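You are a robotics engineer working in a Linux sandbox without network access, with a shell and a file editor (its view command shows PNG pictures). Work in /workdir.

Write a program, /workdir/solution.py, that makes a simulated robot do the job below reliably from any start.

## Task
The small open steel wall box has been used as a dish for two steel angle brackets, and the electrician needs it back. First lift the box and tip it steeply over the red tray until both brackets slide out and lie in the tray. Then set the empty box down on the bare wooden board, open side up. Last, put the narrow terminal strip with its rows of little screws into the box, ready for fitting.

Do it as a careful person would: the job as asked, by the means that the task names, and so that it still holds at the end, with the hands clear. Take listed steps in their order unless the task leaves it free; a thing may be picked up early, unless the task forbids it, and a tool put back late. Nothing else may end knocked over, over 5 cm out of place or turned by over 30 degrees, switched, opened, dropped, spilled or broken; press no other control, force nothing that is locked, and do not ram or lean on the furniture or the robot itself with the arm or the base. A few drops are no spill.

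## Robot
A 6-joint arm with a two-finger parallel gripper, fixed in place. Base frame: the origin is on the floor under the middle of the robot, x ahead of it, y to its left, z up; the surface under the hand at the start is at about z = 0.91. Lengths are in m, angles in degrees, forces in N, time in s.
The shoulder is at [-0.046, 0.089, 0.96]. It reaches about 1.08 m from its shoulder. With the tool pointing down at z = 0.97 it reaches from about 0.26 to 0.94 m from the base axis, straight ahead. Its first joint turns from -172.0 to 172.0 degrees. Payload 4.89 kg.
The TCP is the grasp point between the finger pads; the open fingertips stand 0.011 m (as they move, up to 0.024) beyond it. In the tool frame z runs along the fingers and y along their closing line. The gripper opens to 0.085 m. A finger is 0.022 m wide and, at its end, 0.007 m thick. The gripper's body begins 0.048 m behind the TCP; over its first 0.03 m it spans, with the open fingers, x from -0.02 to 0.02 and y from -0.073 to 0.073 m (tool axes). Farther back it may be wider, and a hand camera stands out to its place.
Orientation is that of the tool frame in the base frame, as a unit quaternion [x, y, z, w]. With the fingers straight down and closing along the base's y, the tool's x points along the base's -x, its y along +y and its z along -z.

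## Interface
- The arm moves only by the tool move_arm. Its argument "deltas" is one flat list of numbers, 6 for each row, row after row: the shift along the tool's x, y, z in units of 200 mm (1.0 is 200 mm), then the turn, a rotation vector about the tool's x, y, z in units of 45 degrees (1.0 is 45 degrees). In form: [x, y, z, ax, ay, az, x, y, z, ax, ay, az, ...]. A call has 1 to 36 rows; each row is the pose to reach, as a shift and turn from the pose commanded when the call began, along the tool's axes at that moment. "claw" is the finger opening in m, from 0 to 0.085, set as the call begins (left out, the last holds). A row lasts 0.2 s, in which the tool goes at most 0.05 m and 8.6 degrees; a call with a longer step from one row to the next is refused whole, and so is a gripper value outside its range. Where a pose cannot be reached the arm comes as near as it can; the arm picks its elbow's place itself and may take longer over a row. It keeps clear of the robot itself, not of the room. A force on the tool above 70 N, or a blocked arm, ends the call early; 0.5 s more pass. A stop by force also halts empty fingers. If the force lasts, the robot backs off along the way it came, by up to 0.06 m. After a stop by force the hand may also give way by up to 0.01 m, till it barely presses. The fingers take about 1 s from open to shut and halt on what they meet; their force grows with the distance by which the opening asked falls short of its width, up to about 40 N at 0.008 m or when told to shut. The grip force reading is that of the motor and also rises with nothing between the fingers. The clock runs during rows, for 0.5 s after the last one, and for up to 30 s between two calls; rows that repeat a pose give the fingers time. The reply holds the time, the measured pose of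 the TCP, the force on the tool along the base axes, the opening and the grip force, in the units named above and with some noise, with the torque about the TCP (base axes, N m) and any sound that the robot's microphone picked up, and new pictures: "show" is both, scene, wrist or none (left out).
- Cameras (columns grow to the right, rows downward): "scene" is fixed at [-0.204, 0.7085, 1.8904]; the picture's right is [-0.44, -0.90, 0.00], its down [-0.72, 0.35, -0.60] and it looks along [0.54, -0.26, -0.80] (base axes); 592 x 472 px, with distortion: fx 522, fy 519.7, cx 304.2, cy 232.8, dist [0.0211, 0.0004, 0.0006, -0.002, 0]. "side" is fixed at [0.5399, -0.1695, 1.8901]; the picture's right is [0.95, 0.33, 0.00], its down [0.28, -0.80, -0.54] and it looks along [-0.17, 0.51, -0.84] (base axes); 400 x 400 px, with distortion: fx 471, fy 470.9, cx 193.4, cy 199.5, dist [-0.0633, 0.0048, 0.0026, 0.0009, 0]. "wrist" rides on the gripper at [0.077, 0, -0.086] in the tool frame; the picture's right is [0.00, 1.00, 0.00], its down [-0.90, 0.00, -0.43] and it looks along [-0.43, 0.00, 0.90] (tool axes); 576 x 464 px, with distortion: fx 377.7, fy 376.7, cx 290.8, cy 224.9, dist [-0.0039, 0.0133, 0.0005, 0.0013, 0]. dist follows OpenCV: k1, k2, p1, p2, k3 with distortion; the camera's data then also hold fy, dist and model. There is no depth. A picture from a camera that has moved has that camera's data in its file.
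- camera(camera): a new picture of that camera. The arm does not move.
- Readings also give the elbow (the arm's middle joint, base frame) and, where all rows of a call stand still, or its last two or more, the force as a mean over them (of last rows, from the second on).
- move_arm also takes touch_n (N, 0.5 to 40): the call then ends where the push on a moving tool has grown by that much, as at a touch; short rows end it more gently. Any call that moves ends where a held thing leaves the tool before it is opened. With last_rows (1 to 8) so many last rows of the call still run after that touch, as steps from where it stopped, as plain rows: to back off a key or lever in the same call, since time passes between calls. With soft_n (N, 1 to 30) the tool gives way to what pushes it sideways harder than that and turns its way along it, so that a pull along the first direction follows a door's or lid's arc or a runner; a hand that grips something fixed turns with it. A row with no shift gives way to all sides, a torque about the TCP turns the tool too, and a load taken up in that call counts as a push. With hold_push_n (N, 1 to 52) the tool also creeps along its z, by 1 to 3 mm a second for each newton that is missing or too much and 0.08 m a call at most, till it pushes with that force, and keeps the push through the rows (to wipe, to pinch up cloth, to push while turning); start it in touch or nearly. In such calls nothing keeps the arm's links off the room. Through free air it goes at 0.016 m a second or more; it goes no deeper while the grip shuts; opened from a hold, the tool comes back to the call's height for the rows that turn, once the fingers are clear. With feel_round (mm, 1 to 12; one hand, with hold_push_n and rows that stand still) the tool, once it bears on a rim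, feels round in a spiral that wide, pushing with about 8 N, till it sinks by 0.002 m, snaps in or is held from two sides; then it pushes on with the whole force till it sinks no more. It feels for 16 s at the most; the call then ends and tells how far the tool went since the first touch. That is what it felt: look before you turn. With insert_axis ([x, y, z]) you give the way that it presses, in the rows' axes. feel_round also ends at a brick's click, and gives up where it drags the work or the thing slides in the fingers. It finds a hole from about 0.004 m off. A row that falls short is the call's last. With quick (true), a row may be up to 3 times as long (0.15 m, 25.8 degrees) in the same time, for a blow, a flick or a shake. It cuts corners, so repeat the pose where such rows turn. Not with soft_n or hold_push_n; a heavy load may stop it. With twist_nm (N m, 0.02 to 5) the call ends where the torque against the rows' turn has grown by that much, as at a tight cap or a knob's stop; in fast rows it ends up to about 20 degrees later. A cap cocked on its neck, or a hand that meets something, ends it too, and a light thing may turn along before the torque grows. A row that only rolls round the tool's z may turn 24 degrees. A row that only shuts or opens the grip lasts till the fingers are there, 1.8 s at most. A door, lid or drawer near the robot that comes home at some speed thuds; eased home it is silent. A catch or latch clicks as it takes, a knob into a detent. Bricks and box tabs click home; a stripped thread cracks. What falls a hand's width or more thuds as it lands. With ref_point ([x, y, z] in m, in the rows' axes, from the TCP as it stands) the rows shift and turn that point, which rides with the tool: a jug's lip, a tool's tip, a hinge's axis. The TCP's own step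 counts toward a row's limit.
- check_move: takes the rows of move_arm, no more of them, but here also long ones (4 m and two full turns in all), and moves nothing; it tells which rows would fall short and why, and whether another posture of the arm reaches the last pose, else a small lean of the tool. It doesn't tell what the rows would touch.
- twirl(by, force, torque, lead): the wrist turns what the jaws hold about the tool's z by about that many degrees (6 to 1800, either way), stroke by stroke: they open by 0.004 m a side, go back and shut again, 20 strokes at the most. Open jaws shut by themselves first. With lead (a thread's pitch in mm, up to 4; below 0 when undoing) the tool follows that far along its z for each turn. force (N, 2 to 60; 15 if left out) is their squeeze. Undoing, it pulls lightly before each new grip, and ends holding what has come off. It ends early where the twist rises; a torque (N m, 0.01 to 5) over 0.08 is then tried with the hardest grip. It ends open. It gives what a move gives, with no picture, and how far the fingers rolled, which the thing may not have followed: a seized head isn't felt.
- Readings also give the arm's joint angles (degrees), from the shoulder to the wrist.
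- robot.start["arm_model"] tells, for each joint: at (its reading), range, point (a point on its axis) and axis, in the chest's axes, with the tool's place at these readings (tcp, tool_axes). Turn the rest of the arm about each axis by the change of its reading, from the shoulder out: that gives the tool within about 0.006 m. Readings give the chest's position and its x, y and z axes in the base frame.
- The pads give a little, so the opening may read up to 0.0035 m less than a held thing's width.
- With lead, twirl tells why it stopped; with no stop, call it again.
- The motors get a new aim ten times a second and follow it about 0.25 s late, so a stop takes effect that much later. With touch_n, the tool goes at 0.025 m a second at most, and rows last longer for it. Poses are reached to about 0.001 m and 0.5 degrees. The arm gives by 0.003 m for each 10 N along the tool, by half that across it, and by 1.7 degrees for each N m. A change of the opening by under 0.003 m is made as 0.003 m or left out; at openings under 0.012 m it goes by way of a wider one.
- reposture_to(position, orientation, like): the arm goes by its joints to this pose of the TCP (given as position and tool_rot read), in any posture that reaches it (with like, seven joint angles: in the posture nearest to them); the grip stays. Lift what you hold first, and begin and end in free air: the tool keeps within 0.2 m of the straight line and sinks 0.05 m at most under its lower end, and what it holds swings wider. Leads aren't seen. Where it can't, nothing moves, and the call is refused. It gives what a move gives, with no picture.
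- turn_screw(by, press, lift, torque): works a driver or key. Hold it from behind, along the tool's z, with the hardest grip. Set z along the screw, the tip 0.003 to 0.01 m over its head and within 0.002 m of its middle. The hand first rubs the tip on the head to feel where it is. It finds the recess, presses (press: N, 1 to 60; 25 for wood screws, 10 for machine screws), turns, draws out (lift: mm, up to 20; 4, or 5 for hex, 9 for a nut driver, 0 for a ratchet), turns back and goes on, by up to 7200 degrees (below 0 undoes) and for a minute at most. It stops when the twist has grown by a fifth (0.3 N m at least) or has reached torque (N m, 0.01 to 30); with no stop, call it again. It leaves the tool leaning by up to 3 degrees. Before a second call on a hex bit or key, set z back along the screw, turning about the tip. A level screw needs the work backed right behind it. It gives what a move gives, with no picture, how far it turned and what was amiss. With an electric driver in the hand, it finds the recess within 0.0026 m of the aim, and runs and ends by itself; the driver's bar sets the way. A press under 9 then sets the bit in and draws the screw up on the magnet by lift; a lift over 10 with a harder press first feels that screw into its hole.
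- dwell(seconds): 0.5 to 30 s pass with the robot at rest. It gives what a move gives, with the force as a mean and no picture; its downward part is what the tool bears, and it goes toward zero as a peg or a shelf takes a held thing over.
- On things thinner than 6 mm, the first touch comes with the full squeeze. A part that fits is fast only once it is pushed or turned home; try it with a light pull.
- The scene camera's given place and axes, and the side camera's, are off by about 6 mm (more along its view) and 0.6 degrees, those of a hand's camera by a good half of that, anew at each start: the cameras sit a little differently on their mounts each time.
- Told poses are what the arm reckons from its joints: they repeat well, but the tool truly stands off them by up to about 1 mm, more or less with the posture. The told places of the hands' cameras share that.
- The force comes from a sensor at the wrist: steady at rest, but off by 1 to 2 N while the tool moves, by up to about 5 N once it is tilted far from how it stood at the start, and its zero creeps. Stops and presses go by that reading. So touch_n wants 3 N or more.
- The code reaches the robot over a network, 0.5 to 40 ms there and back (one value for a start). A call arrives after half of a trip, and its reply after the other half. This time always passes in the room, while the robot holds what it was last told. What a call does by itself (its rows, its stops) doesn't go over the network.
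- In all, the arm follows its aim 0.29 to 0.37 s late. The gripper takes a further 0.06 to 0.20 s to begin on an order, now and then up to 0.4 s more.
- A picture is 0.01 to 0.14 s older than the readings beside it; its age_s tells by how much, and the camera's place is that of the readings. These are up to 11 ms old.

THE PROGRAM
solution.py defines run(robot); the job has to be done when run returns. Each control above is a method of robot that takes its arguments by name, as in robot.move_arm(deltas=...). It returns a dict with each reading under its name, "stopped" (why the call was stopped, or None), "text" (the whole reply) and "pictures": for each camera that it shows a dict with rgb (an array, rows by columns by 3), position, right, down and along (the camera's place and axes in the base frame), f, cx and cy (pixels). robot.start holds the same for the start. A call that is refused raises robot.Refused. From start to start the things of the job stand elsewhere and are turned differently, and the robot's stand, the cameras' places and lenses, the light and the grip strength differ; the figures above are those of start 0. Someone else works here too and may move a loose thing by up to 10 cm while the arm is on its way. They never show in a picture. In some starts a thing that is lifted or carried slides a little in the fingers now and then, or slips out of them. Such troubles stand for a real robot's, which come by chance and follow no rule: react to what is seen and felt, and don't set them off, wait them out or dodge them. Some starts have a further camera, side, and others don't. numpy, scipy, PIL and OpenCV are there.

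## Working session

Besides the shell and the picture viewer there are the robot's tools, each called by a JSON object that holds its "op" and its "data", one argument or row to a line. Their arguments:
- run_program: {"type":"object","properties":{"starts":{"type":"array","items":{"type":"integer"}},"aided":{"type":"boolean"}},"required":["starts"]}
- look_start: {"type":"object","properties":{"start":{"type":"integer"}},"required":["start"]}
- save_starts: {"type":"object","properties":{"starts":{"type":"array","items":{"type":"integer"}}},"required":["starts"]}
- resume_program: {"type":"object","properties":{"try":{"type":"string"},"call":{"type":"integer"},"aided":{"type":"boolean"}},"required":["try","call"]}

Start 0 reads:
clock: 0.0
position: [0.2314, 0.4135, 1.2526]
tool_rot: [0.001, 1.0, 0.0, 0.0]
force: [0.0, 0.0, 0.0]
wrist_torque: [0.0, 0.0, 0.0]
opening: 0.0851
gripper_force: 0.1
joint angles: [50.1, -6.5, 0.0, 79.9, 73.3, 90.0, 50.1]
elbow: [0.024, -0.033, 1.382]
chest position: [-0.0002, -0.0001, 0.96]
chest axes: [[1.0, -0.0002, 0.0], [0.0002, 1.0, 0.0], [0.0, 0.0, 1.0]]
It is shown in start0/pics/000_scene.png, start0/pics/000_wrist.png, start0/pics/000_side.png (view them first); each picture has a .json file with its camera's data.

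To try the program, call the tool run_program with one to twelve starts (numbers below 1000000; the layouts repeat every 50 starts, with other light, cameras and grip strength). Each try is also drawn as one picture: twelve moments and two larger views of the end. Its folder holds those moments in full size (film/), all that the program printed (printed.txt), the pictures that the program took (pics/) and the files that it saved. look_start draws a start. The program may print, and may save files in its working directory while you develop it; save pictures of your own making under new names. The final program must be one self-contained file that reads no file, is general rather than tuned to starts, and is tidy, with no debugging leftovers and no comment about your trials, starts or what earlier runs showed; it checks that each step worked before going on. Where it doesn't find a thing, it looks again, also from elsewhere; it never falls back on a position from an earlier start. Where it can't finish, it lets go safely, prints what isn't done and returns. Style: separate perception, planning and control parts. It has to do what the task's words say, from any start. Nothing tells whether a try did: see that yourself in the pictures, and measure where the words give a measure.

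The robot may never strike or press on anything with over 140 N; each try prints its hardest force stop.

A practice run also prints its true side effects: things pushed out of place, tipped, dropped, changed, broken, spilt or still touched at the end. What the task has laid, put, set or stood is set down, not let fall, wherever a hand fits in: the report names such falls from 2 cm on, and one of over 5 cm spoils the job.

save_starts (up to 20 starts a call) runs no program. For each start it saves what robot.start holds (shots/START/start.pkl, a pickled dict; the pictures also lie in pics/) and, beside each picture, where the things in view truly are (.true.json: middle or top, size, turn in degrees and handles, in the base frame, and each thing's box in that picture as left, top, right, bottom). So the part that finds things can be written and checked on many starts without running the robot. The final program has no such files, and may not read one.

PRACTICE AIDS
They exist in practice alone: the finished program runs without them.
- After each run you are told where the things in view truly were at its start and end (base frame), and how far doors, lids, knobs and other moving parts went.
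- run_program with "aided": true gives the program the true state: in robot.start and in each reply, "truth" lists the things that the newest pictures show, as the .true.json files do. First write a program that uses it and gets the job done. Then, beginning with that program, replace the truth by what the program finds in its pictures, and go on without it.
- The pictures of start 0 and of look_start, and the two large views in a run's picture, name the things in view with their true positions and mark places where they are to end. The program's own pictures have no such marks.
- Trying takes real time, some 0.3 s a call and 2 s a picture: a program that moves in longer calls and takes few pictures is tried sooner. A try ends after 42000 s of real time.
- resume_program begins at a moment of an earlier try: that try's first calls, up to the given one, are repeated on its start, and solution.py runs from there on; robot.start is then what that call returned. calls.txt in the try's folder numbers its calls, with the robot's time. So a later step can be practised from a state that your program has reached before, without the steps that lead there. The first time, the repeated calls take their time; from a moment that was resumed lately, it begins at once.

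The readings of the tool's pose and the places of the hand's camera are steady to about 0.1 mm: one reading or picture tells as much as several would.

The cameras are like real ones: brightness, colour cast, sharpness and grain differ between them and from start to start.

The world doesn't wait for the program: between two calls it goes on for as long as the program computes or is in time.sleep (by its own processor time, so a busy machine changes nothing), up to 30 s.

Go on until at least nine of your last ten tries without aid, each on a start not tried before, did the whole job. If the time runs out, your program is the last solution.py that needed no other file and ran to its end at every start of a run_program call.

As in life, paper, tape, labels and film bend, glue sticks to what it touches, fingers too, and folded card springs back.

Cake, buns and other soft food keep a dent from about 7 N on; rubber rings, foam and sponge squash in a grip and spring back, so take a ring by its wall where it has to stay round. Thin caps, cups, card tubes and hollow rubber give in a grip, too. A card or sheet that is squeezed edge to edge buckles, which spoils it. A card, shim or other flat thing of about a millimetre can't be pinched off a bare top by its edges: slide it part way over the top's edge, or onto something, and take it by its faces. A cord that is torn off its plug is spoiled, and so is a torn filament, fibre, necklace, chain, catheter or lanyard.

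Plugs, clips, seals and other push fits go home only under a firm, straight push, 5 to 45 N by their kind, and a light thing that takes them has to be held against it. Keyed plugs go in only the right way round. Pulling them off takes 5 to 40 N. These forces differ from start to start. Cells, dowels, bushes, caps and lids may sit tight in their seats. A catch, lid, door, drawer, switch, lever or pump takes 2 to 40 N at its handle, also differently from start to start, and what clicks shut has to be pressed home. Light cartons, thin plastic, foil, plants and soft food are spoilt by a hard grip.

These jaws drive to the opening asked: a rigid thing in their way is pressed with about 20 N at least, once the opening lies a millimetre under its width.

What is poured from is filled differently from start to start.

```bash
cd /workdir; ls -laR . | head -50; cat start0/pics/*.json; nproc; free -g; python3 -c "import cv2, scipy, numpy; print(cv2.__version__, scipy.__version__, numpy.__version__)"; python3 --version; pip list 2>/dev/null
```

```text
.:
total 16
drwxr-xr-x  4 agent agent 4096 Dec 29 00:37 .
drwxr-xr-x 22 root  root  4096 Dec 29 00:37 ..
drwxr-xr-x  2 agent agent 4096 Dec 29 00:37 pics
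drwxr-xr-x  3 agent agent 4096 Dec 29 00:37 start0

./pics:
total 8
drwxr-xr-x 2 agent agent 4096 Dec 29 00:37 .
drwxr-xr-x 4 agent agent 4096 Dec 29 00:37 ..

./start0:
total 12
drwxr-xr-x 3 agent agent 4096 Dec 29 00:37 .
drwxr-xr-x 4 agent agent 4096 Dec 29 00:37 ..
drwxr-xr-x 2 agent agent 4096 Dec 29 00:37 pics

./start0/pics:
total 976
drwxr-xr-x 2 agent agent   4096 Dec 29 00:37 .
drwxr-xr-x 3 agent agent   4096 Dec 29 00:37 ..
-rw-r--r-- 1 agent agent    271 Jan  1  1970 000_scene.json
-rw-r--r-- 1 agent agent 385948 Jan  1  1970 000_scene.png
-rw-r--r-- 1 agent agent    275 Jan  1  1970 000_side.json
-rw-r--r-- 1 agent agent 243892 Jan  1  1970 000_side.png
-rw-r--r-- 1 agent agent    274 Jan  1  1970 000_wrist.json
-rw-r--r-- 1 agent agent 341802 Jan  1  1970 000_wrist.png
{"position": [-0.204, 0.7085, 1.8904], "right": [-0.44, -0.898, 0.0], "down": [-0.719, 0.3523, -0.5991], "along": [0.538, -0.2636, -0.8007], "f": 522.0, "cx": 304.2, "cy": 232.8, "fy": 519.7, "dist": [0.0211, 0.0004, 0.0006, -0.002, 0], "model": "radial", "age_s": 0.029}{"position": [0.5399, -0.1695, 1.8901], "right": [0.9454, 0.326, 0.0], "down": [0.2754, -0.7986, -0.5351], "along": [-0.1745, 0.5058, -0.8448], "f": 471.0, "cx": 193.4, "cy": 199.5, "fy": 470.9, "dist": [-0.0633, 0.0048, 0.0026, 0.0009, 0], "model": "radial", "age_s": 0.018}{"position": [0.1543, 0.4133, 1.3377], "right": [0.0028, 1.0, -0.0019], "down": [0.9024, -0.0017, 0.4309], "along": [0.4309, -0.003, -0.9024], "f": 377.7, "cx": 290.8, "cy": 224.9, "fy": 376.7, "dist": [-0.0039, 0.0133, 0.0005, 0.0013, 0], "model": "radial", "age_s": 0.033}2
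               total        used        free      shared  buff/cache   available
Mem:               3           0           3           0           0           3
Swap:              0           0           0
4.12.0 1.16.1 2.3.5
Python 3.13.15
```

View /workdir/start0/pics/000_scene.png

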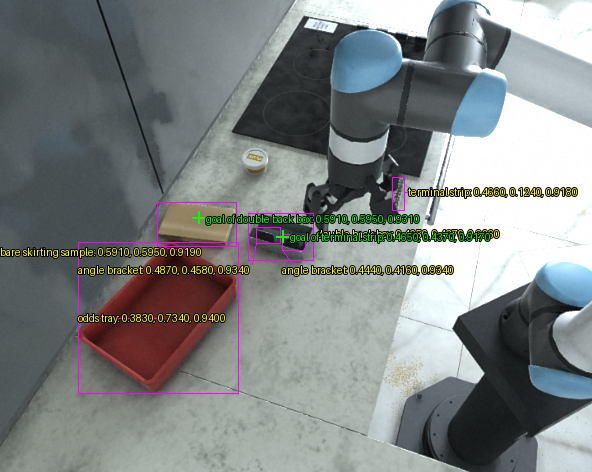

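View /workdir/start0/pics/000_wrist.png

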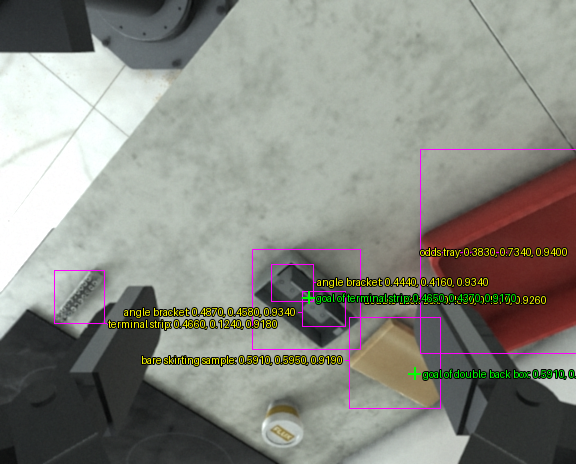

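View /workdir/start0/pics/000_side.png

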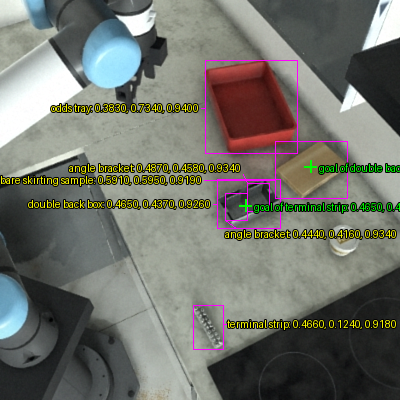

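{"op": "save_starts", "data": {
  "starts": [0,1,2,3,4,5,6,7,8,9,10,11,12,13,14,15,16,17,18,19]
}}

```text
shots/0: start.pkl, pics/000_scene.true.json, pics/000_wrist.true.json, pics/000_side.true.json
shots/1: start.pkl, pics/000_scene.true.json, pics/000_wrist.true.json, pics/000_side.true.json
shots/2: start.pkl, pics/000_scene.true.json, pics/000_wrist.true.json, pics/000_side.true.json
shots/3: start.pkl, pics/000_scene.true.json, pics/000_wrist.true.json, pics/000_side.true.json
shots/4: start.pkl, pics/000_scene.true.json, pics/000_wrist.true.json, pics/000_side.true.json
shots/5: start.pkl, pics/000_scene.true.json, pics/000_wrist.true.json, pics/000_side.true.json
shots/6: start.pkl, pics/000_scene.true.json, pics/000_wrist.true.json, pics/000_side.true.json
shots/7: start.pkl, pics/000_scene.true.json, pics/000_wrist.true.json, pics/000_side.true.json
shots/8: start.pkl, pics/000_scene.true.json, pics/000_wrist.true.json, pics/000_side.true.json
shots/9: start.pkl, pics/000_scene.true.json, pics/000_wrist.true.json, pics/000_side.true.json
shots/10: start.pkl, pics/000_scene.true.json, pics/000_wrist.true.json, pics/000_side.true.json
shots/11: start.pkl, pics/000_scene.true.json, pics/000_wrist.true.json, pics/000_side.true.json
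shots/12: start.pkl, pics/000_scene.true.json, pics/000_wrist.true.json, pics/000_side.true.json
shots/13: start.pkl, pics/000_scene.true.json, pics/000_wrist.true.json, pics/000_side.true.json
shots/14: start.pkl, pics/000_scene.true.json, pics/000_wrist.true.json, pics/000_side.true.json
shots/15: start.pkl, pics/000_scene.true.json, pics/000_wrist.true.json, pics/000_side.true.json
shots/16: start.pkl, pics/000_scene.true.json, pics/000_wrist.true.json, pics/000_side.true.json
shots/17: start.pkl, pics/000_scene.true.json, pics/000_wrist.true.json, pics/000_side.true.json
shots/18: start.pkl, pics/000_scene.true.json, pics/000_wrist.true.json, pics/000_side.true.json
shots/19: start.pkl, pics/000_scene.true.json, pics/000_wrist.true.json, pics/000_side.true.json
```

```bash
cd /workdir; ls -R shots/0; cat shots/0/pics/*.true.json; python3 -c "
import pickle
d=pickle.load(open('shots/0/start.pkl','rb'))
for k,v in d.items():
    if k=='pictures':
        for c,p in v.items():
            print(c,{a:(b if a!='rgb' else b.shape) for a,b in p.items()})
    else: print(k,repr(v))
"
```

```text
shots/0:
pics
start.pkl

shots/0/pics:
000_scene.json
000_scene.png
000_scene.true.json
000_side.json
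000_side.png
000_side.true.json
000_wrist.json
000_wrist.png
000_wrist.true.json
{"time_s": 0.0, "things": [{"name": "double back box", "centre": [0.465, 0.437, 0.926], "size": [0.132, 0.072, 0.033], "yaw": 45.0, "tilt": 0, "foot_top_z": [0.91, 0.943], "box": [248, 213, 313, 260]}, {"name": "odds tray", "centre": [0.383, 0.734, 0.94], "size": [0.26, 0.18, 0.06], "yaw": 122.0, "tilt": 0, "foot_top_z": [0.91, 0.97], "box": [78, 242, 238, 393]}, {"name": "angle bracket", "centre": [0.444, 0.416, 0.934], "size": [0.04, 0.04, 0.04], "yaw": 45.0, "tilt": 0, "foot_top_z": [0.914, 0.954], "box": [282, 234, 305, 250]}, {"name": "angle bracket", "centre": [0.487, 0.458, 0.934], "size": [0.04, 0.04, 0.04], "yaw": 45.0, "tilt": 0, "foot_top_z": [0.914, 0.954], "box": [256, 227, 280, 243]}, {"name": "bare skirting sample", "centre": [0.591, 0.595, 0.919], "size": [0.16, 0.1, 0.018], "yaw": -125.0, "tilt": 0, "foot_top_z": [0.91, 0.928], "box": [157, 202, 236, 246]}, {"name": "terminal strip", "centre": [0.466, 0.124, 0.918], "size": [0.096, 0.02, 0.016], "yaw": 137.0, "tilt": 0, "foot_top_z": [0.91, 0.926], "box": [392, 177, 404, 210]}]}{"time_s": 0.0, "things": [{"name": "double back box", "centre": [0.465, 0.437, 0.926], "size": [0.132, 0.072, 0.033], "yaw": 45.0, "tilt": 0, "foot_top_z": [0.91, 0.943], "box": [217, 179, 280, 228]}, {"name": "odds tray", "centre": [0.383, 0.734, 0.94], "size": [0.26, 0.18, 0.06], "yaw": 122.0, "tilt": 0, "foot_top_z": [0.91, 0.97], "box": [205, 60, 297, 153]}, {"name": "angle bracket", "centre": [0.444, 0.416, 0.934], "size": [0.04, 0.04, 0.04], "yaw": 45.0, "tilt": 0, "foot_top_z": [0.914, 0.954], "box": [225, 193, 247, 220]}, {"name": "angle bracket", "centre": [0.487, 0.458, 0.934], "size": [0.04, 0.04, 0.04], "yaw": 45.0, "tilt": 0, "foot_top_z":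 [0.914, 0.954], "box": [247, 183, 269, 211]}, {"name": "bare skirting sample", "centre": [0.591, 0.595, 0.919], "size": [0.16, 0.1, 0.018], "yaw": -125.0, "tilt": 0, "foot_top_z": [0.91, 0.928], "box": [275, 141, 347, 198]}, {"name": "terminal strip", "centre": [0.466, 0.124, 0.918], "size": [0.096, 0.02, 0.016], "yaw": 137.0, "tilt": 0, "foot_top_z": [0.91, 0.926], "box": [193, 305, 223, 349]}]}{"time_s": 0.0, "things": [{"name": "double back box", "centre": [0.465, 0.437, 0.926], "size": [0.132, 0.072, 0.033], "yaw": 45.0, "tilt": 0, "foot_top_z": [0.91, 0.943], "box": [252, 249, 360, 349]}, {"name": "odds tray", "centre": [0.383, 0.734, 0.94], "size": [0.26, 0.18, 0.06], "yaw": 122.0, "tilt": 0, "foot_top_z": [0.91, 0.97], "box": [420, 149, 593, 353]}, {"name": "angle bracket", "centre": [0.444, 0.416, 0.934], "size": [0.04, 0.04, 0.04], "yaw": 45.0, "tilt": 0, "foot_top_z": [0.914, 0.954], "box": [271, 264, 313, 301]}, {"name": "angle bracket", "centre": [0.487, 0.458, 0.934], "size": [0.04, 0.04, 0.04], "yaw": 45.0, "tilt": 0, "foot_top_z": [0.914, 0.954], "box": [302, 291, 345, 326]}, {"name": "bare skirting sample", "centre": [0.591, 0.595, 0.919], "size": [0.16, 0.1, 0.018], "yaw": -125.0, "tilt": 0, "foot_top_z": [0.91, 0.928], "box": [349, 317, 440, 408]}, {"name": "terminal strip", "centre": [0.466, 0.124, 0.918], "size": [0.096, 0.02, 0.016], "yaw": 137.0, "tilt": 0, "foot_top_z": [0.91, 0.926], "box": [54, 270, 104, 323]}]}stopped None
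text 'clock: 0.0\nposition: [0.2314, 0.4135, 1.2526]\ntool_rot: [0.001, 1.0, 0.0, 0.0]\nforce: [0.0, 0.0, 0.0]\nwrist_torque: [0.0, 0.0, 0.0]\nopening: 0.0851\ngripper_force: 0.1\njoint angles: [50.1, -6.5, 0.0, 79.9, 73.3, 90.0, 50.1]\nelbow: [0.024, -0.033, 1.382]\nchest position: [-0.0002, -0.0001, 0.96]\nchest axes: [[1.0, -0.0002, 0.0], [0.0002, 1.0, 0.0], [0.0, 0.0, 1.0]]'
clock 0.0
position [0.2314, 0.4135, 1.2526]
tool_rot [0.001, 1.0, 0.0, 0.0]
force [0.0, 0.0, 0.0]
wrist_torque [0.0, 0.0, 0.0]
opening 0.0851
gripper_force 0.1
joint angles [50.1, -6.5, 0.0, 79.9, 73.3, 90.0, 50.1]
elbow [0.024, -0.033, 1.382]
chest position [-0.0002, -0.0001, 0.96]
chest axes [[1.0, -0.0002, 0.0], [0.0002, 1.0, 0.0], [0.0, 0.0, 1.0]]
scene {'position': array([-0.204 ,  0.7085,  1.8904]), 'right': array([-0.44 , -0.898,  0.   ]), 'down': array([-0.719 ,  0.3523, -0.5991]), 'along': array([ 0.538 , -0.2636, -0.8007]), 'f': 522.0, 'cx': 304.2, 'cy': 232.8, 'fy': 519.7, 'dist': array([ 0.0211,  0.0004,  0.0006, -0.002 ,  0.    ]), 'model': 'radial', 'age_s': 0.029, 'rgb': (472, 592, 3)}
wrist {'position': array([0.1543, 0.4133, 1.3377]), 'right': array([ 0.0028,  1.    , -0.0019]), 'down': array([ 0.9024, -0.0017,  0.4309]), 'along': array([ 0.4309, -0.003 , -0.9024]), 'f': 377.7, 'cx': 290.8, 'cy': 224.9, 'fy': 376.7, 'dist': array([-0.0039,  0.0133,  0.0005,  0.0013,  0.    ]), 'model': 'radial', 'age_s': 0.033, 'rgb': (464, 576, 3)}
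side {'position': array([ 0.5399, -0.1695,  1.8901]), 'right': array([0.9454, 0.326 , 0.    ]), 'down': array([ 0.2754, -0.7986, -0.5351]), 'along': array([-0.1745,  0.5058, -0.8448]), 'f': 471.0, 'cx': 193.4, 'cy': 199.5, 'fy': 470.9, 'dist': array([-0.0633,  0.0048,  0.0026,  0.0009,  0.    ]), 'model': 'radial', 'age_s': 0.018, 'rgb': (400, 400, 3)}
arm_model {'at': [50.07, -6.53, 0.0, 79.87, 73.3, 90.0, 50.14], 'range': [[-170.0, 170.0], [-95.0, 112.0], [0.0, 0.0], [2.0, 164.0], [-66.0, 273.0], [-170.0, 170.0], [-175.0, 175.0]], 'point': [[0.06, 0.0, 0.0], [-0.0458, 0.0886, 0.0], [-0.0458, 0.0886, 0.0], [0.0236, -0.0325, 0.4222], [0.2647, 0.2555, 0.5346], [0.1673, 0.337, 0.5346], [0.2314, 0.4136, 0.4345]], 'axis': [[0.0, 0.0, 1.0], [-0.7669, 0.6418, 0.0], [0.0, 0.0, 0.0], [-0.7669, 0.6418, 0.0], [0.7669, -0.6418, 0.0], [-0.6418, -0.7669, 0.0008], [-0.0005, -0.0005, -1.0]], 'slides': [False, False, False, False, False, False, False], 'tcp': [0.2313, 0.4135, 0.2925], 'tool_axes': [[-1.0, 0.0012, 0.0005], [0.0012, 1.0, -0.0005], [-0.0005, -0.0005, -1.0]]}
```

{"op": "save_starts", "data": {
  "starts": [20,21,22,23,24,25,26,27,28,29,30,31,32,33,34,35,36,37,38,39]
}}

```text
shots/20: start.pkl, pics/000_scene.true.json, pics/000_wrist.true.json, pics/000_side.true.json
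shots/21: start.pkl, pics/000_scene.true.json, pics/000_wrist.true.json, pics/000_side.true.json
shots/22: start.pkl, pics/000_scene.true.json, pics/000_wrist.true.json, pics/000_side.true.json
shots/23: start.pkl, pics/000_scene.true.json, pics/000_wrist.true.json, pics/000_side.true.json
shots/24: start.pkl, pics/000_scene.true.json, pics/000_wrist.true.json, pics/000_side.true.json
shots/25: start.pkl, pics/000_scene.true.json, pics/000_wrist.true.json, pics/000_side.true.json
shots/26: start.pkl, pics/000_scene.true.json, pics/000_wrist.true.json, pics/000_side.true.json
shots/27: start.pkl, pics/000_scene.true.json, pics/000_wrist.true.json, pics/000_side.true.json
shots/28: start.pkl, pics/000_scene.true.json, pics/000_wrist.true.json, pics/000_side.true.json
shots/29: start.pkl, pics/000_scene.true.json, pics/000_wrist.true.json, pics/000_side.true.json
shots/30: start.pkl, pics/000_scene.true.json, pics/000_wrist.true.json, pics/000_side.true.json
shots/31: start.pkl, pics/000_scene.true.json, pics/000_wrist.true.json, pics/000_side.true.json
shots/32: start.pkl, pics/000_scene.true.json, pics/000_wrist.true.json, pics/000_side.true.json
shots/33: start.pkl, pics/000_scene.true.json, pics/000_wrist.true.json, pics/000_side.true.json
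shots/34: start.pkl, pics/000_scene.true.json, pics/000_wrist.true.json, pics/000_side.true.json
shots/35: start.pkl, pics/000_scene.true.json, pics/000_wrist.true.json, pics/000_side.true.json
shots/36: start.pkl, pics/000_scene.true.json, pics/000_wrist.true.json, pics/000_side.true.json
shots/37: start.pkl, pics/000_scene.true.json, pics/000_wrist.true.json, pics/000_side.true.json
shots/38: start.pkl, pics/000_scene.true.json, pics/000_wrist.true.json, pics/000_side.true.json
shots/39: start.pkl, pics/000_scene.true.json, pics/000_wrist.true.json, pics/000_side.true.json
```

```bash
cd /workdir; cat > tab.py <<'E'
import pickle,json,glob,os,numpy as np
for s in sorted(map(int,os.listdir('shots'))):
    d=pickle.load(open(f'shots/{s}/start.pkl','rb'))
    th={}
    vis={}
    for f in glob.glob(f'shots/{s}/pics/*.true.json'):
        cam=f.split('_')[-1].split('.')[0]
        for t in json.load(open(f))['things']:
            th[(t['name'],tuple(t['centre']))]=t
            vis.setdefault((t['name'],tuple(t['centre'])),[]).append(cam[:2])
    print('==',s,d['position'],d['tool_rot'],d['joint angles'],d['chest position'],[ (c,d[c]['rgb'].shape[:2],round(d[c]['f'])) for c in ('scene','side','wrist') if c in d], d['scene']['position'])
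    for k in sorted(th):
        t=th[k]
        print('   ',t['name'],t['centre'],t['size'],t['yaw'],t['tilt'],t['foot_top_z'],sorted(vis[k]))
E
python3 tab.py | head -300
```

```text
Traceback (most recent call last):
  File "/workdir/tab.py", line 11, in <module>
    print('==',s,d['position'],d['tool_rot'],d['joint angles'],d['chest position'],[ (c,d[c]['rgb'].shape[:2],round(d[c]['f'])) for c in ('scene','side','wrist') if c in d], d['scene']['position'])
                                                                                                                                                                              ~^^^^^^^^^
KeyError: 'scene'
```

```bash
cd /workdir; sed -i "s/d\[c\]/d['pictures'][c]/g; s/if c in d\]/if c in d['pictures']]/; s/d\['scene'\]/d['pictures']['scene']/" tab.py; python3 tab.py | sed 's/double back box/box/; s/bare skirting sample/board/; s/angle bracket/brk/; s/terminal strip/strip/; s/odds tray/tray/' | head -150
```

```text
== 0 [0.2314, 0.4135, 1.2526] [0.001, 1.0, 0.0, 0.0] [50.1, -6.5, 0.0, 79.9, 73.3, 90.0, 50.1] [-0.0002, -0.0001, 0.96] [('scene', (472, 592), 522), ('side', (400, 400), 471), ('wrist', (464, 576), 378)] [-0.204   0.7085  1.8904]
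    brk [0.444, 0.416, 0.934] [0.04, 0.04, 0.04] 45.0 0 [0.914, 0.954] ['sc', 'si', 'wr']
    brk [0.487, 0.458, 0.934] [0.04, 0.04, 0.04] 45.0 0 [0.914, 0.954] ['sc', 'si', 'wr']
    board [0.591, 0.595, 0.919] [0.16, 0.1, 0.018] -125.0 0 [0.91, 0.928] ['sc', 'si', 'wr']
    box [0.465, 0.437, 0.926] [0.132, 0.072, 0.033] 45.0 0 [0.91, 0.943] ['sc', 'si', 'wr']
    tray [0.383, 0.734, 0.94] [0.26, 0.18, 0.06] 122.0 0 [0.91, 0.97] ['sc', 'si', 'wr']
    strip [0.466, 0.124, 0.918] [0.096, 0.02, 0.016] 137.0 0 [0.91, 0.926] ['sc', 'si', 'wr']
== 1 [0.4662, 0.0876, 1.2755] [0.0, 1.0, 0.0, 0.0] [-6.7, -9.9, 0.0, 79.2, 69.3, 90.0, -6.7] [-0.0, -0.0, 0.96] [('scene', (472, 592), 623), ('side', (400, 400), 512), ('wrist', (464, 576), 378)] [0.0197 0.5408 1.6447]
    brk [0.55, 0.319, 0.934] [0.04, 0.04, 0.04] 0.0 0 [0.914, 0.954] ['sc', 'si', 'wr']
    brk [0.61, 0.319, 0.934] [0.04, 0.04, 0.04] 0.0 0 [0.914, 0.954] ['sc', 'si', 'wr']
    board [0.899, 0.105, 0.919] [0.16, 0.1, 0.018] -91.0 0 [0.91, 0.928] ['sc', 'si', 'wr']
    box [0.58, 0.319, 0.926] [0.132, 0.072, 0.033] 0.0 0 [0.91, 0.943] ['sc', 'si', 'wr']
    tray [0.729, 0.479, 0.94] [0.26, 0.18, 0.06] -176.0 0 [0.91, 0.97] ['sc', 'si', 'wr']
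    strip [0.579, 0.219, 0.918] [0.096, 0.02, 0.016] 136.0 0 [0.91, 0.926] ['sc', 'si', 'wr']
    tin of flux [0.72, 0.129, 0.932] [0.064, 0.064, 0.045] 0.0 0 [0.91, 0.955] ['sc', 'si', 'wr']
== 2 [0.2394, 0.3058, 1.3381] [0.001, 1.0, 0.0, 0.0] [37.4, -14.2, 0.0, 72.1, 57.9, 90.0, 37.4] [0.0, -0.0001, 0.9601] [('scene', (472, 592), 510), ('side', (400, 400), 379), ('wrist', (464, 576), 378)] [-0.2808  0.8517  1.6635]
    brk [0.429, 0.471, 0.934] [0.04, 0.04, 0.04] 45.0 0 [0.914, 0.954] ['sc', 'si', 'wr']
    brk [0.471, 0.513, 0.934] [0.04, 0.04, 0.04] 45.0 0 [0.914, 0.954] ['sc', 'si', 'wr']
    board [0.721, 0.664, 0.919] [0.16, 0.1, 0.018] 26.0 0 [0.91, 0.928] ['sc', 'si', 'wr']
    box [0.45, 0.492, 0.926] [0.132, 0.072, 0.033] 45.0 0 [0.91, 0.943] ['sc', 'si', 'wr']
    tray [0.494, 0.829, 0.94] [0.26, 0.18, 0.06] 160.0 0 [0.91, 0.97] ['sc', 'si', 'wr']
    strip [0.568, 0.409, 0.918] [0.096, 0.02, 0.016] -80.0 0 [0.91, 0.926] ['sc', 'si', 'wr']
== 3 [0.3678, 0.1258, 1.283] [0.0, 1.0, 0.0, 0.002] [-1.5, -20.8, 0.0, 85.5, 64.9, 90.0, -1.5] [-0.0, 0.0, 0.9599] [('scene', (472, 592), 556), ('side', (400, 400), 379), ('wrist', (464, 576), 378)] [0.724  0.0136 1.8344]
    brk [0.462, 0.457, 0.934] [0.04, 0.04, 0.04] 45.0 0 [0.914, 0.954] ['sc', 'si', 'wr']
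    brk [0.504, 0.5, 0.934] [0.04, 0.04, 0.04] 45.0 0 [0.914, 0.954] ['sc', 'si', 'wr']
    board [0.799, 0.737, 0.919] [0.16, 0.1, 0.018] 130.0 0 [0.91, 0.928] ['sc', 'si', 'wr']
    box [0.483, 0.479, 0.926] [0.132, 0.072, 0.033] 45.0 0 [0.91, 0.943] ['sc', 'si', 'wr']
    tray [0.291, 0.678, 0.94] [0.26, 0.18, 0.06] 28.0 0 [0.91, 0.97] ['sc', 'si', 'wr']
    strip [0.675, 0.524, 0.918] [0.096, 0.02, 0.016] -159.0 0 [0.91, 0.926] ['sc', 'si', 'wr']
== 4 [0.0051, 0.4352, 1.2517] [0.0, 1.0, 0.0, 0.0] [79.4, -7.8, 0.0, 81.1, 73.3, 90.0, 79.4] [-0.0001, 0.0, 0.9599] [('scene', (472, 592), 500), ('side', (400, 400), 325), ('wrist', (464, 576), 378)] [-0.2317  0.8387  1.8481]
    brk [0.482, 0.595, 0.934] [0.04, 0.04, 0.04] 45.0 0 [0.914, 0.954] ['sc', 'si', 'wr']
    brk [0.525, 0.638, 0.934] [0.04, 0.04, 0.04] 45.0 0 [0.914, 0.954] ['sc', 'si', 'wr']
    board [0.726, 0.788, 0.919] [0.16, 0.1, 0.018] 31.0 0 [0.91, 0.928] ['sc', 'si', 'wr']
    box [0.504, 0.616, 0.926] [0.132, 0.072, 0.033] 45.0 0 [0.91, 0.943] ['sc', 'si', 'wr']
    tray [0.393, 0.918, 0.94] [0.26, 0.18, 0.06] 80.0 0 [0.91, 0.97] ['sc', 'si', 'wr']
    strip [0.451, 0.428, 0.918] [0.096, 0.02, 0.016] 101.0 0 [0.91, 0.926] ['sc', 'si', 'wr']
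== 5 [0.4742, -0.002, 1.2535] [0.0, 1.0, 0.0, 0.001] [-19.2, -11.1, 0.0, 83.6, 72.5, 90.0, -19.1] [0.0, 0.0, 0.9601] [('scene', (472, 592), 573), ('side', (400, 400), 512), ('wrist', (464, 576), 378)] [-0.1506  0.6871  1.8778]
    brk [0.518, 0.472, 0.934] [0.04, 0.04, 0.04] 45.0 0 [0.914, 0.954] ['sc', 'si', 'wr']
    brk [0.561, 0.514, 0.934] [0.04, 0.04, 0.04] 45.0 0 [0.914, 0.954] ['sc', 'si', 'wr']
    board [0.705, 0.647, 0.919] [0.16, 0.1, 0.018] -65.0 0 [0.91, 0.928] ['sc', 'si', 'wr']
    box [0.54, 0.493, 0.926] [0.132, 0.072, 0.033] 45.0 0 [0.91, 0.943] ['sc', 'si', 'wr']
    tray [0.352, 0.743, 0.94] [0.26, 0.18, 0.06] -40.0 0 [0.91, 0.97] ['sc', 'si', 'wr']
    strip [0.644, 0.415, 0.918] [0.096, 0.02, 0.016] 44.0 0 [0.91, 0.926] ['sc', 'si', 'wr']
== 6 [0.21, -0.3262, 1.2802] [-0.001, 1.0, -0.001, 0.0] [-87.2, -17.3, 0.0, 83.8, 66.6, 90.0, -87.3] [-0.0001, 0.0, 0.96] [('scene', (472, 592), 536), ('side', (400, 400), 398), ('wrist', (464, 576), 378)] [0.6147 0.5059 1.6234]
    brk [0.599, -0.344, 0.934] [0.04, 0.04, 0.04] -45.0 0 [0.914, 0.954] ['sc', 'si', 'wr']
    brk [0.642, -0.387, 0.934] [0.04, 0.04, 0.04] -45.0 0 [0.914, 0.954] ['sc', 'si', 'wr']
    board [0.884, -0.476, 0.919] [0.16, 0.1, 0.018] -34.0 0 [0.91, 0.928] ['sc', 'si', 'wr']
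    box [0.62, -0.365, 0.926] [0.132, 0.072, 0.033] -45.0 0 [0.91, 0.943] ['sc', 'si', 'wr']
    tray [0.745, -0.078, 0.94] [0.26, 0.18, 0.06] -82.0 0 [0.91, 0.97] ['sc', 'si', 'wr']
    strip [0.409, -0.382, 0.918] [0.096, 0.02, 0.016] -97.0 0 [0.91, 0.926] ['sc', 'si', 'wr']
== 7 [0.3401, 0.338, 1.261] [0.0, 1.0, 0.002, -0.001] [32.5, -7.4, 0.0, 79.4, 72.0, 89.8, 32.5] [-0.0, -0.0, 0.9599] [('scene', (472, 592), 613), ('side', (400, 400), 512), ('wrist', (464, 576), 378)] [-0.2365  0.9923  1.6465]
    brk [0.465, 0.525, 0.934] [0.04, 0.04, 0.04] 45.0 0 [0.914, 0.954] ['sc', 'si', 'wr']
    brk [0.507, 0.568, 0.934] [0.04, 0.04, 0.04] 45.0 0 [0.914, 0.954] ['sc', 'si', 'wr']
    board [0.68, 0.749, 0.919] [0.16, 0.1, 0.018] -130.0 0 [0.91, 0.928] ['sc', 'si', 'wr']
    box [0.486, 0.546, 0.926] [0.132, 0.072, 0.033] 45.0 0 [0.91, 0.943] ['sc', 'si', 'wr']
    tray [0.226, 0.769, 0.94] [0.26, 0.18, 0.06] 30.0 0 [0.91, 0.97] ['sc', 'si', 'wr']
    strip [0.623, 0.595, 0.918] [0.096, 0.02, 0.016] 59.0 0 [0.91, 0.926] ['sc', 'si', 'wr']
== 8 [0.2228, -0.4182, 1.2574] [0.0, 1.0, 0.0, 0.0] [-86.1, -6.2, 0.0, 78.8, 72.7, 90.0, -86.1] [0.0, -0.0001, 0.96] [('scene', (472, 592), 541), ('side', (400, 400), 512), ('wrist', (464, 576), 378)] [0.5438 0.2917 1.7765]
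    brk [0.407, -0.293, 0.934] [0.04, 0.04, 0.04] -45.0 0 [0.914, 0.954] ['sc', 'si', 'wr']
    brk [0.449, -0.336, 0.934] [0.04, 0.04, 0.04] -45.0 0 [0.914, 0.954] ['sc', 'si', 'wr']
    board [0.571, -0.64, 0.919] [0.16, 0.1, 0.018] 46.0 0 [0.91, 0.928] ['sc', 'si', 'wr']
    box [0.428, -0.314, 0.926] [0.132, 0.072, 0.033] -45.0 0 [0.91, 0.943] ['sc', 'si', 'wr']
    tray [0.692, -0.379, 0.94] [0.26, 0.18, 0.06] 128.0 0 [0.91, 0.97] ['sc', 'si', 'wr']
    strip [0.282, -0.373, 0.918] [0.096, 0.02, 0.016] -113.0 0 [0.91, 0.926] ['sc', 'si', 'wr']
    tin of flux [0.393, -0.548, 0.932] [0.064, 0.064, 0.045] -45.0 0 [0.91, 0.955] ['sc', 'si', 'wr']
== 9 [0.254, 0.2935, 1.3166] [0.0, 1.0, 0.0, 0.0] [34.2, -16.0, 0.0, 77.0, 61.0, 90.0, 34.2] [-0.0001, -0.0001, 0.9599] [('scene', (472, 592), 529), ('side', (400, 400), 326), ('wrist', (464, 576), 378)] [0.7224 0.0174 1.7697]
    brk [0.511, 0.479, 0.934] [0.04, 0.04, 0.04] 45.0 0 [0.914, 0.954] ['sc', 'si', 'wr']
    brk [0.553, 0.522, 0.934] [0.04, 0.04, 0.04] 45.0 0 [0.914, 0.954] ['sc', 'si', 'wr']
    board [0.748, 0.773, 0.919] [0.16, 0.1, 0.018] 153.0 0 [0.91, 0.928] ['sc', 'si', 'wr']
    box [0.532, 0.501, 0.926] [0.132, 0.072, 0.033] 45.0 0 [0.91, 0.943] ['sc', 'si', 'wr']
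    tray [0.528, 0.905, 0.94] [0.26, 0.18, 0.06] -138.0 0 [0.91, 0.97] ['sc', 'si', 'wr']
    strip [0.566, 0.443, 0.918] [0.096, 0.02, 0.016] 46.0 0 [0.91, 0.926] ['sc', 'si', 'wr']
== 10 [0.3502, 0.1672, 1.3389] [0.001, 1.0, 0.0, 0.0] [6.4, -16.6, 0.0, 73.6, 56.9, 90.0, 6.5] [-0.0, 0.0, 0.9599] [('scene', (472, 592), 483), ('side', (400, 400), 314), ('wrist', (464, 576), 378)] [ 0.8092 -0.0503  1.7486]
    brk [0.598, 0.57, 0.934] [0.04, 0.04, 0.04] 45.0 0 [0.914, 0.954] ['sc', 'si', 'wr']
    brk [0.641, 0.612, 0.934] [0.04, 0.04, 0.04] 45.0 0 [0.914, 0.954] ['sc', 'si', 'wr']
    board [0.825, 0.711, 0.919] [0.16, 0.1, 0.018] 66.0 0 [0.91, 0.928] ['sc', 'si', 'wr']
    box [0.62, 0.591, 0.926] [0.132, 0.072, 0.033] 45.0 0 [0.91, 0.943] ['sc', 'si', 'wr']
    tray [0.569, 0.848, 0.94] [0.26, 0.18, 0.06] -119.0 0 [0.91, 0.97] ['sc', 'si', 'wr']
    strip [0.571, 0.374, 0.918] [0.096, 0.02, 0.016] -61.0 0 [0.91, 0.926] ['sc', 'si', 'wr']
== 11 [0.2707, -0.2778, 1.3308] [0.0, 1.0, -0.001, -0.001] [-75.4, -15.5, 0.0, 74.3, 58.8, 90.1, -75.3] [-0.0001, -0.0001, 0.9601] [('scene', (472, 592), 527), ('side', (400, 400), 512), ('wrist', (464, 576), 378)] [0.55   0.3907 1.7285]
    brk [0.335, -0.302, 0.934] [0.04, 0.04, 0.04] -45.0 0 [0.914, 0.954] ['sc', 'si', 'wr']
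    brk [0.377, -0.344, 0.934] [0.04, 0.04, 0.04] -45.0 0 [0.914, 0.954] ['sc', 'si', 'wr']
    board [0.591, -0.626, 0.919] [0.16, 0.1, 0.018] -42.0 0 [0.91, 0.928] ['sc', 'si', 'wr']
    box [0.356, -0.323, 0.926] [0.132, 0.072, 0.033] -45.0 0 [0.91, 0.943] ['sc', 'si', 'wr']
    tray [0.69, -0.266, 0.94] [0.26, 0.18, 0.06] -112.0 0 [0.91, 0.97] ['sc', 'si', 'wr']
    strip [0.266, -0.406, 0.918] [0.096, 0.02, 0.016] -64.0 0 [0.91, 0.926] ['sc', 'si', 'wr']
== 12 [0.0389, 0.3857, 1.3122] [0.001, 1.0, 0.0, 0.0] [72.8, -11.8, 0.0, 74.8, 63.0, 90.0, 72.9] [0.0001, -0.0, 0.9599] [('scene', (472, 592), 464), ('side', (400, 400), 442), ('wrist', (464, 576), 378)] [0.7002 0.0351 1.8173]
    brk [0.503, 0.487, 0.934] [0.04, 0.04, 0.04] 45.0 0 [0.914, 0.954] ['sc', 'si', 'wr']
    brk [0.545, 0.53, 0.934] [0.04, 0.04, 0.04] 45.0 0 [0.914, 0.954] ['sc', 'si', 'wr']
    board [0.705, 0.787, 0.919] [0.16, 0.1, 0.018] -92.0 0 [0.91, 0.928] ['sc', 'si', 'wr']
    box [0.524, 0.508, 0.926] [0.132, 0.072, 0.033] 45.0 0 [0.91, 0.943] ['sc', 'si', 'wr']
    tray [0.343, 0.777, 0.94] [0.26, 0.18, 0.06] -24.0 0 [0.91, 0.97] ['sc', 'si', 'wr']
    strip [0.592, 0.36, 0.918] [0.096, 0.02, 0.016] 151.0 0 [0.91, 0.926] ['sc', 'si', 'wr']
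== 13 [0.3246, 0.3451, 1.2664] [0.001, 1.0, 0.0, -0.001] [34.6, -7.7, 0.0, 78.7, 71.0, 90.0, 34.6] [0.0, 0.0001, 0.9601] [('scene', (472, 592), 562), ('side', (400, 400), 389), ('wrist', (464, 576), 378)] [-0.0749  1.0131  1.6741]
    brk [0.453, 0.607, 0.934] [0.04, 0.04, 0.04] 45.0 0 [0.914, 0.954] ['sc', 'si', 'wr']
    brk [0.496, 0.65, 0.934] [0.04, 0.04, 0.04] 45.0 0 [0.914, 0.954] ['sc', 'si', 'wr']
    board [0.695, 0.848, 0.919] [0.16, 0.1, 0.018] 92.0 0 [0.91, 0.928] ['sc', 'si', 'wr']
    box [0.475, 0.629, 0.926] [0.132, 0.072, 0.033] 45.0 0 [0.91, 0.943] ['sc', 'si', 'wr']
    tray [0.339, 0.726, 0.94] [0.26, 0.18, 0.06] 55.0 0 [0.91, 0.97] ['sc', 'si', 'wr']
    strip [0.735, 0.5, 0.918] [0.096, 0.02, 0.016] -115.0 0 [0.91, 0.926] ['sc', 'si', 'wr']
== 14 [0.3471, 0.1736, 1.3142] [0.0, 1.0, 0.0, 0.0] [7.6, -18.3, 0.0, 78.8, 60.5, 90.0, 7.7] [-0.0, -0.0, 0.9599] [('scene', (472, 592), 643), ('side', (400, 400), 384), ('wrist', (464, 576), 378)] [-0.362   0.8289  2.106 ]
    brk [0.385, 0.568, 0.934] [0.04, 0.04, 0.04] 45.0 0 [0.914, 0.954] ['sc', 'si', 'wr']
    brk [0.427, 0.611, 0.934] [0.04, 0.04, 0.04] 45.0 0 [0.914, 0.954] ['sc', 'si', 'wr']
    board [0.606, 0.682, 0.919] [0.16, 0.1, 0.018] -141.0 0 [0.91, 0.928] ['sc', 'si', 'wr']
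    box [0.406, 0.59, 0.926] [0.132, 0.072, 0.033] 45.0 0 [0.91, 0.943] ['sc', 'si', 'wr']
    tray [0.289, 0.73, 0.94] [0.26, 0.18, 0.06] 41.0 0 [0.91, 0.97] ['sc', 'si', 'wr']
    strip [0.525, 0.495, 0.918] [0.096, 0.02, 0.016] 166.0 0 [0.91, 0.926] ['sc', 'si', 'wr']
== 15 [0.3348, 0.1961, 1.2721] [0.0, 1.0, 0.0, 0.0] [12.1, -20.6, 0.0, 87.1, 66.5, 90.0, 12.1] [0.0001, -0.0002, 0.9599] [('scene', (472, 592), 511), ('side', (400, 400), 384), ('wrist', (464, 576), 378)] [-0.2919  0.6865  1.7152]
    brk [0.526, 0.464, 0.934] [0.04, 0.04, 0.04] 45.0 0 [0.914, 0.954] ['sc', 'si', 'wr']
    brk [0.569, 0.506, 0.934] [0.04, 0.04, 0.04] 45.0 0 [0.914, 0.954] ['sc', 'si', 'wr']
    board [0.81, 0.695, 0.919] [0.16, 0.1, 0.018] 72.0 0 [0.91, 0.928] ['sc', 'si', 'wr']
    box [0.547, 0.485, 0.926] [0.132, 0.072, 0.033] 45.0 0 [0.91, 0.943] ['sc', 'si', 'wr']
    tray [0.345, 0.783, 0.94] [0.26, 0.18, 0.06] 2.0 0 [0.91, 0.97] ['sc', 'si', 'wr']
    strip [0.603, 0.423, 0.918] [0.096, 0.02, 0.016] -124.0 0 [0.91, 0.926] ['sc', 'si', 'wr']
== 16 [0.4716, 0.0515, 1.268] [0.0, 1.0, -0.001, 0.0] [-11.7, -10.4, 0.0, 80.7, 70.4, 90.1, -11.7] [0.0, -0.0, 0.9601] [('scene', (472, 592), 553), ('side', (400, 400), 506), ('wrist', (464, 576), 378)] [-0.2002  0.5636  1.8445]
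    brk [0.451, 0.469, 0.934] [0.04, 0.04, 0.04] 45.0 0 [0.914, 0.954] ['sc', 'si', 'wr']
    brk [0.493, 0.511, 0.934] [0.04, 0.04, 0.04] 45.0 0 [0.914, 0.954] ['sc', 'si', 'wr']
    board [0.883, 0.635, 0.919] [0.16, 0.1, 0.018] -57.0 0 [0.91, 0.928] ['sc', 'si', 'wr']
    box [0.472, 0.49, 0.926] [0.132, 0.072, 0.033] 45.0 0 [0.91, 0.943] ['sc', 'si', 'wr']
    tray [0.279, 0.649, 0.94] [0.26, 0.18, 0.06] 178.0 0 [0.91, 0.97] ['sc', 'si', 'wr']
    strip [0.709, 0.553, 0.918] [0.096, 0.02, 0.016] -49.0 0 [0.91, 0.926] ['sc', 'si', 'wr']
== 17 [0.2989, 0.2474, 1.3335] [0.0, 1.0, 0.002, 0.001] [23.0, -16.0, 0.0, 74.2, 58.3, 89.9, 22.9] [-0.0, -0.0, 0.96] [('scene', (472, 592), 643), ('side', (400, 400), 410), ('wrist', (464, 576), 378)] [-0.0683  0.8072  1.9727]
    brk [0.5, 0.26, 0.934] [0.04, 0.04, 0.04] 0.0 0 [0.914, 0.954] ['sc', 'si', 'wr']
    brk [0.56, 0.26, 0.934] [0.04, 0.04, 0.04] 0.0 0 [0.914, 0.954] ['sc', 'si', 'wr']
    board [0.908, 0.305, 0.919] [0.16, 0.1, 0.018] -19.0 0 [0.91, 0.928] ['sc', 'si', 'wr']
    box [0.53, 0.26, 0.926] [0.132, 0.072, 0.033] 0.0 0 [0.91, 0.943] ['sc', 'si', 'wr']
    tray [0.644, 0.472, 0.94] [0.26, 0.18, 0.06] 175.0 0 [0.91, 0.97] ['sc', 'si', 'wr']
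    strip [0.602, 0.069, 0.918] [0.096, 0.02, 0.016] 96.0 0 [0.91, 0.926] ['sc', 'si', 'wr']
== 18 [0.4305, -0.1993, 1.2748] [-0.001, 1.0, -0.002, 0.001] [-46.8, -9.4, 0.0, 78.9, 69.7, 90.0, -46.9] [0.0, 0.0, 0.9598] [('scene', (472, 592), 599), ('side', (400, 400), 512), ('wrist', (464, 576), 378)] [0.4207 0.3372 1.6901]
    brk [0.475, -0.232, 0.934] [0.04, 0.04, 0.04] -45.0 0 [0.914, 0.954] ['sc', 'si', 'wr']
    brk [0.518, -0.274, 0.934] [0.04, 0.04, 0.04] -45.0 0 [0.914, 0.954] ['sc', 'si', 'wr']
    board [0.654, -0.541, 0.919] [0.16, 0.1, 0.018] 149.0 0 [0.91, 0.928] ['sc', 'si', 'wr']
    box [0.496, -0.253, 0.926] [0.132, 0.072, 0.033] -45.0 0 [0.91, 0.943] ['sc', 'si', 'wr']
    tray [0.742, -0.265, 0.94] [0.26, 0.18, 0.06] -53.0 0 [0.91, 0.97] ['sc', 'si', 'wr']
    strip [0.404, -0.565, 0.918] [0.096, 0.02, 0.016] -132.0 0 [0.91, 0.926] ['sc', 'si', 'wr']
    tin of flux [0.461, -0.486, 0.932] [0.064, 0.064, 0.045] -45.0 0 [0.91, 0.955] ['sc', 'si', 'wr']
== 19 [0.1207, 0.3688, 1.3134] [0.0, 1.0, 0.0, 0.0] [59.7, -13.4, 0.0, 75.7, 62.3, 90.0, 59.6] [-0.0001, -0.0001, 0.9601] [('scene', (472, 592), 643), ('side', (400, 400), 326), ('wrist', (464, 576), 378)] [ 0.8234 -0.2847  1.9472]
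    brk [0.414, 0.576, 0.934] [0.04, 0.04, 0.04] 45.0 0 [0.914, 0.954] ['sc', 'si', 'wr']
    brk [0.456, 0.619, 0.934] [0.04, 0.04, 0.04] 45.0 0 [0.914, 0.954] ['sc', 'si', 'wr']
    board [0.813, 0.642, 0.919] [0.16, 0.1, 0.018] -126.0 0 [0.91, 0.928] ['sc', 'si', 'wr']
    box [0.435, 0.598, 0.926] [0.132, 0.072, 0.033] 45.0 0 [0.91, 0.943] ['sc', 'si', 'wr']
    tray [0.398, 0.892, 0.94] [0.26, 0.18, 0.06] -27.0 0 [0.91, 0.97] ['sc', 'si', 'wr']
    strip [0.55, 0.518, 0.918] [0.096, 0.02, 0.016] -47.0 0 [0.91, 0.926] ['sc', 'si', 'wr']
== 20 [0.4442, 0.1061, 1.2796] [0.0, 1.0, 0.0, 0.001] [-4.2, -12.1, 0.0, 80.2, 68.2, 90.0, -4.3] [-0.0001, -0.0001, 0.9601] [('scene', (472, 592), 539), ('side', (400, 400), 440), ('wrist', (464, 576), 378)] [ 0.0325 -0.5755  1.7329]
    brk [0.496, -0.211, 0.934] [0.04, 0.04, 0.04] -45.0 0 [0.914, 0.954] ['sc', 'si', 'wr']
    brk [0.539, -0.253, 0.934] [0.04, 0.04, 0.04] -45.0 0 [0.914, 0.954] ['sc', 'si', 'wr']
    board [0.733, -0.509, 0.919] [0.16, 0.1, 0.018] -101.0 0 [0.91, 0.928] ['sc', 'si', 'wr']
    box [0.518, -0.232, 0.926] [0.132, 0.072, 0.033] -45.0 0 [0.91, 0.943] ['sc', 'si', 'wr']
    tray [0.716, -0.091, 0.94] [0.26, 0.18, 0.06] 82.0 0 [0.91, 0.97] ['sc', 'si', 'wr']
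    strip [0.389, -0.252, 0.918] [0.096, 0.02, 0.016] 104.0 0 [0.91, 0.926] ['sc', 'si', 'wr']Exception ignored on flushing sys.stdout:
BrokenPipeError: [Errno 32] Broken pipe
```

```bash
cd /workdir; cat > common.py <<'E'
import pickle,json,glob,os,numpy as np
SHORT={'double back box':'box','bare skirting sample':'board','angle bracket':'brk','terminal strip':'strip','odds tray':'tray','tin of flux':'tin'}
def load(s):
    d=pickle.load(open(f'/workdir/shots/{s}/start.pkl','rb'))
    th={}
    for f in glob.glob(f'/workdir/shots/{s}/pics/*.true.json'):
        cam=f.split('_')[-1].split('.')[0]
        for t in json.load(open(f))['things']:
            k=(t['name'],tuple(t['centre']))
            th.setdefault(k,dict(t,cams={}))['cams'][cam]=t['box']
    out={}
    for k in sorted(th):
        n=SHORT.get(k[0],k[0])
        if n=='brk': out.setdefault('brk',[]).append(th[k])
        else: out[n]=th[k]
    return d,out
def starts(): return sorted(map(int,os.listdir('/workdir/shots')))
E
python3 - <<'E'
from common import *
for s in starts():
    d,t=load(s)
    o=np.array(d['arm_model']['point'][0][:2])
    def pol(n):
        if n not in t: return n+' --'
        p=np.array(t[n]['centre'][:2])-o
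        return f"{n} r{np.linalg.norm(p):.2f} a{np.degrees(np.arctan2(p[1],p[0])):4.0f} y{t[n]['yaw']:5.0f}"
    print(s,o,*[pol(n) for n in ('box','tray','board','strip')],[k for k in t if k not in('box','tray','board','strip','brk')],list(d['pictures']), {tuple(t[n]['size']) for n in ('box','tray','board','strip') if n in t}=={(0.132,0.072,0.033),(0.26,0.18,0.06),(0.16,0.1,0.018),(0.096,0.02,0.016)}, t['box']['foot_top_z'],d['chest position'][2],sep=' | ')
E
```

```text
0 | [0.06 0.  ] | box r0.60 a  47 y   45 | tray r0.80 a  66 y  122 | board r0.80 a  48 y -125 | strip r0.42 a  17 y  137 | [] | ['scene', 'wrist', 'side'] | True | [0.91, 0.943] | 0.96
1 | [0.06 0.  ] | box r0.61 a  32 y    0 | tray r0.82 a  36 y -176 | board r0.85 a   7 y  -91 | strip r0.56 a  23 y  136 | ['tin'] | ['scene', 'wrist', 'side'] | True | [0.91, 0.943] | 0.96Traceback (most recent call last):
  File "<stdin>", line 3, in <module>
  File "/workdir/common.py", line 10, in load
    th.setdefault(k,dict(t,cams={}))['cams'][cam]=t['box']
                                                  ~^^^^^^^
KeyError: 'box'
```

```bash
cd /workdir; mkdir -p v; python3 - <<'E'
from common import *
import cv2
for k in range(0,40,10):
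  for cam in ('scene',):
    ims=[]
    for s in range(k,k+10):
        d,t=load(s)
        im=d['pictures'][cam]['rgb'][:,:,::-1].copy()
        cv2.putText(im,str(s),(5,25),0,0.9,(0,255,255),2)
        ims.append(im)
    ims+= [np.zeros_like(ims[0])]*2
    cv2.imwrite(f'v/{cam}{k}.jpg',np.vstack([np.hstack(ims[i:i+4]) for i in (0,4,8)]),[1,90])
E
```

```text
Traceback (most recent call last):
  File "<stdin>", line 7, in <module>
  File "/workdir/common.py", line 10, in load
    th.setdefault(k,dict(t,cams={}))['cams'][cam]=t['box']
                                                  ~^^^^^^^
KeyError: 'box'
```

View /workdir/v/scene0.jpg

```text
The path /workdir/v/scene0.jpg does not exist. Please provide a valid path.
```

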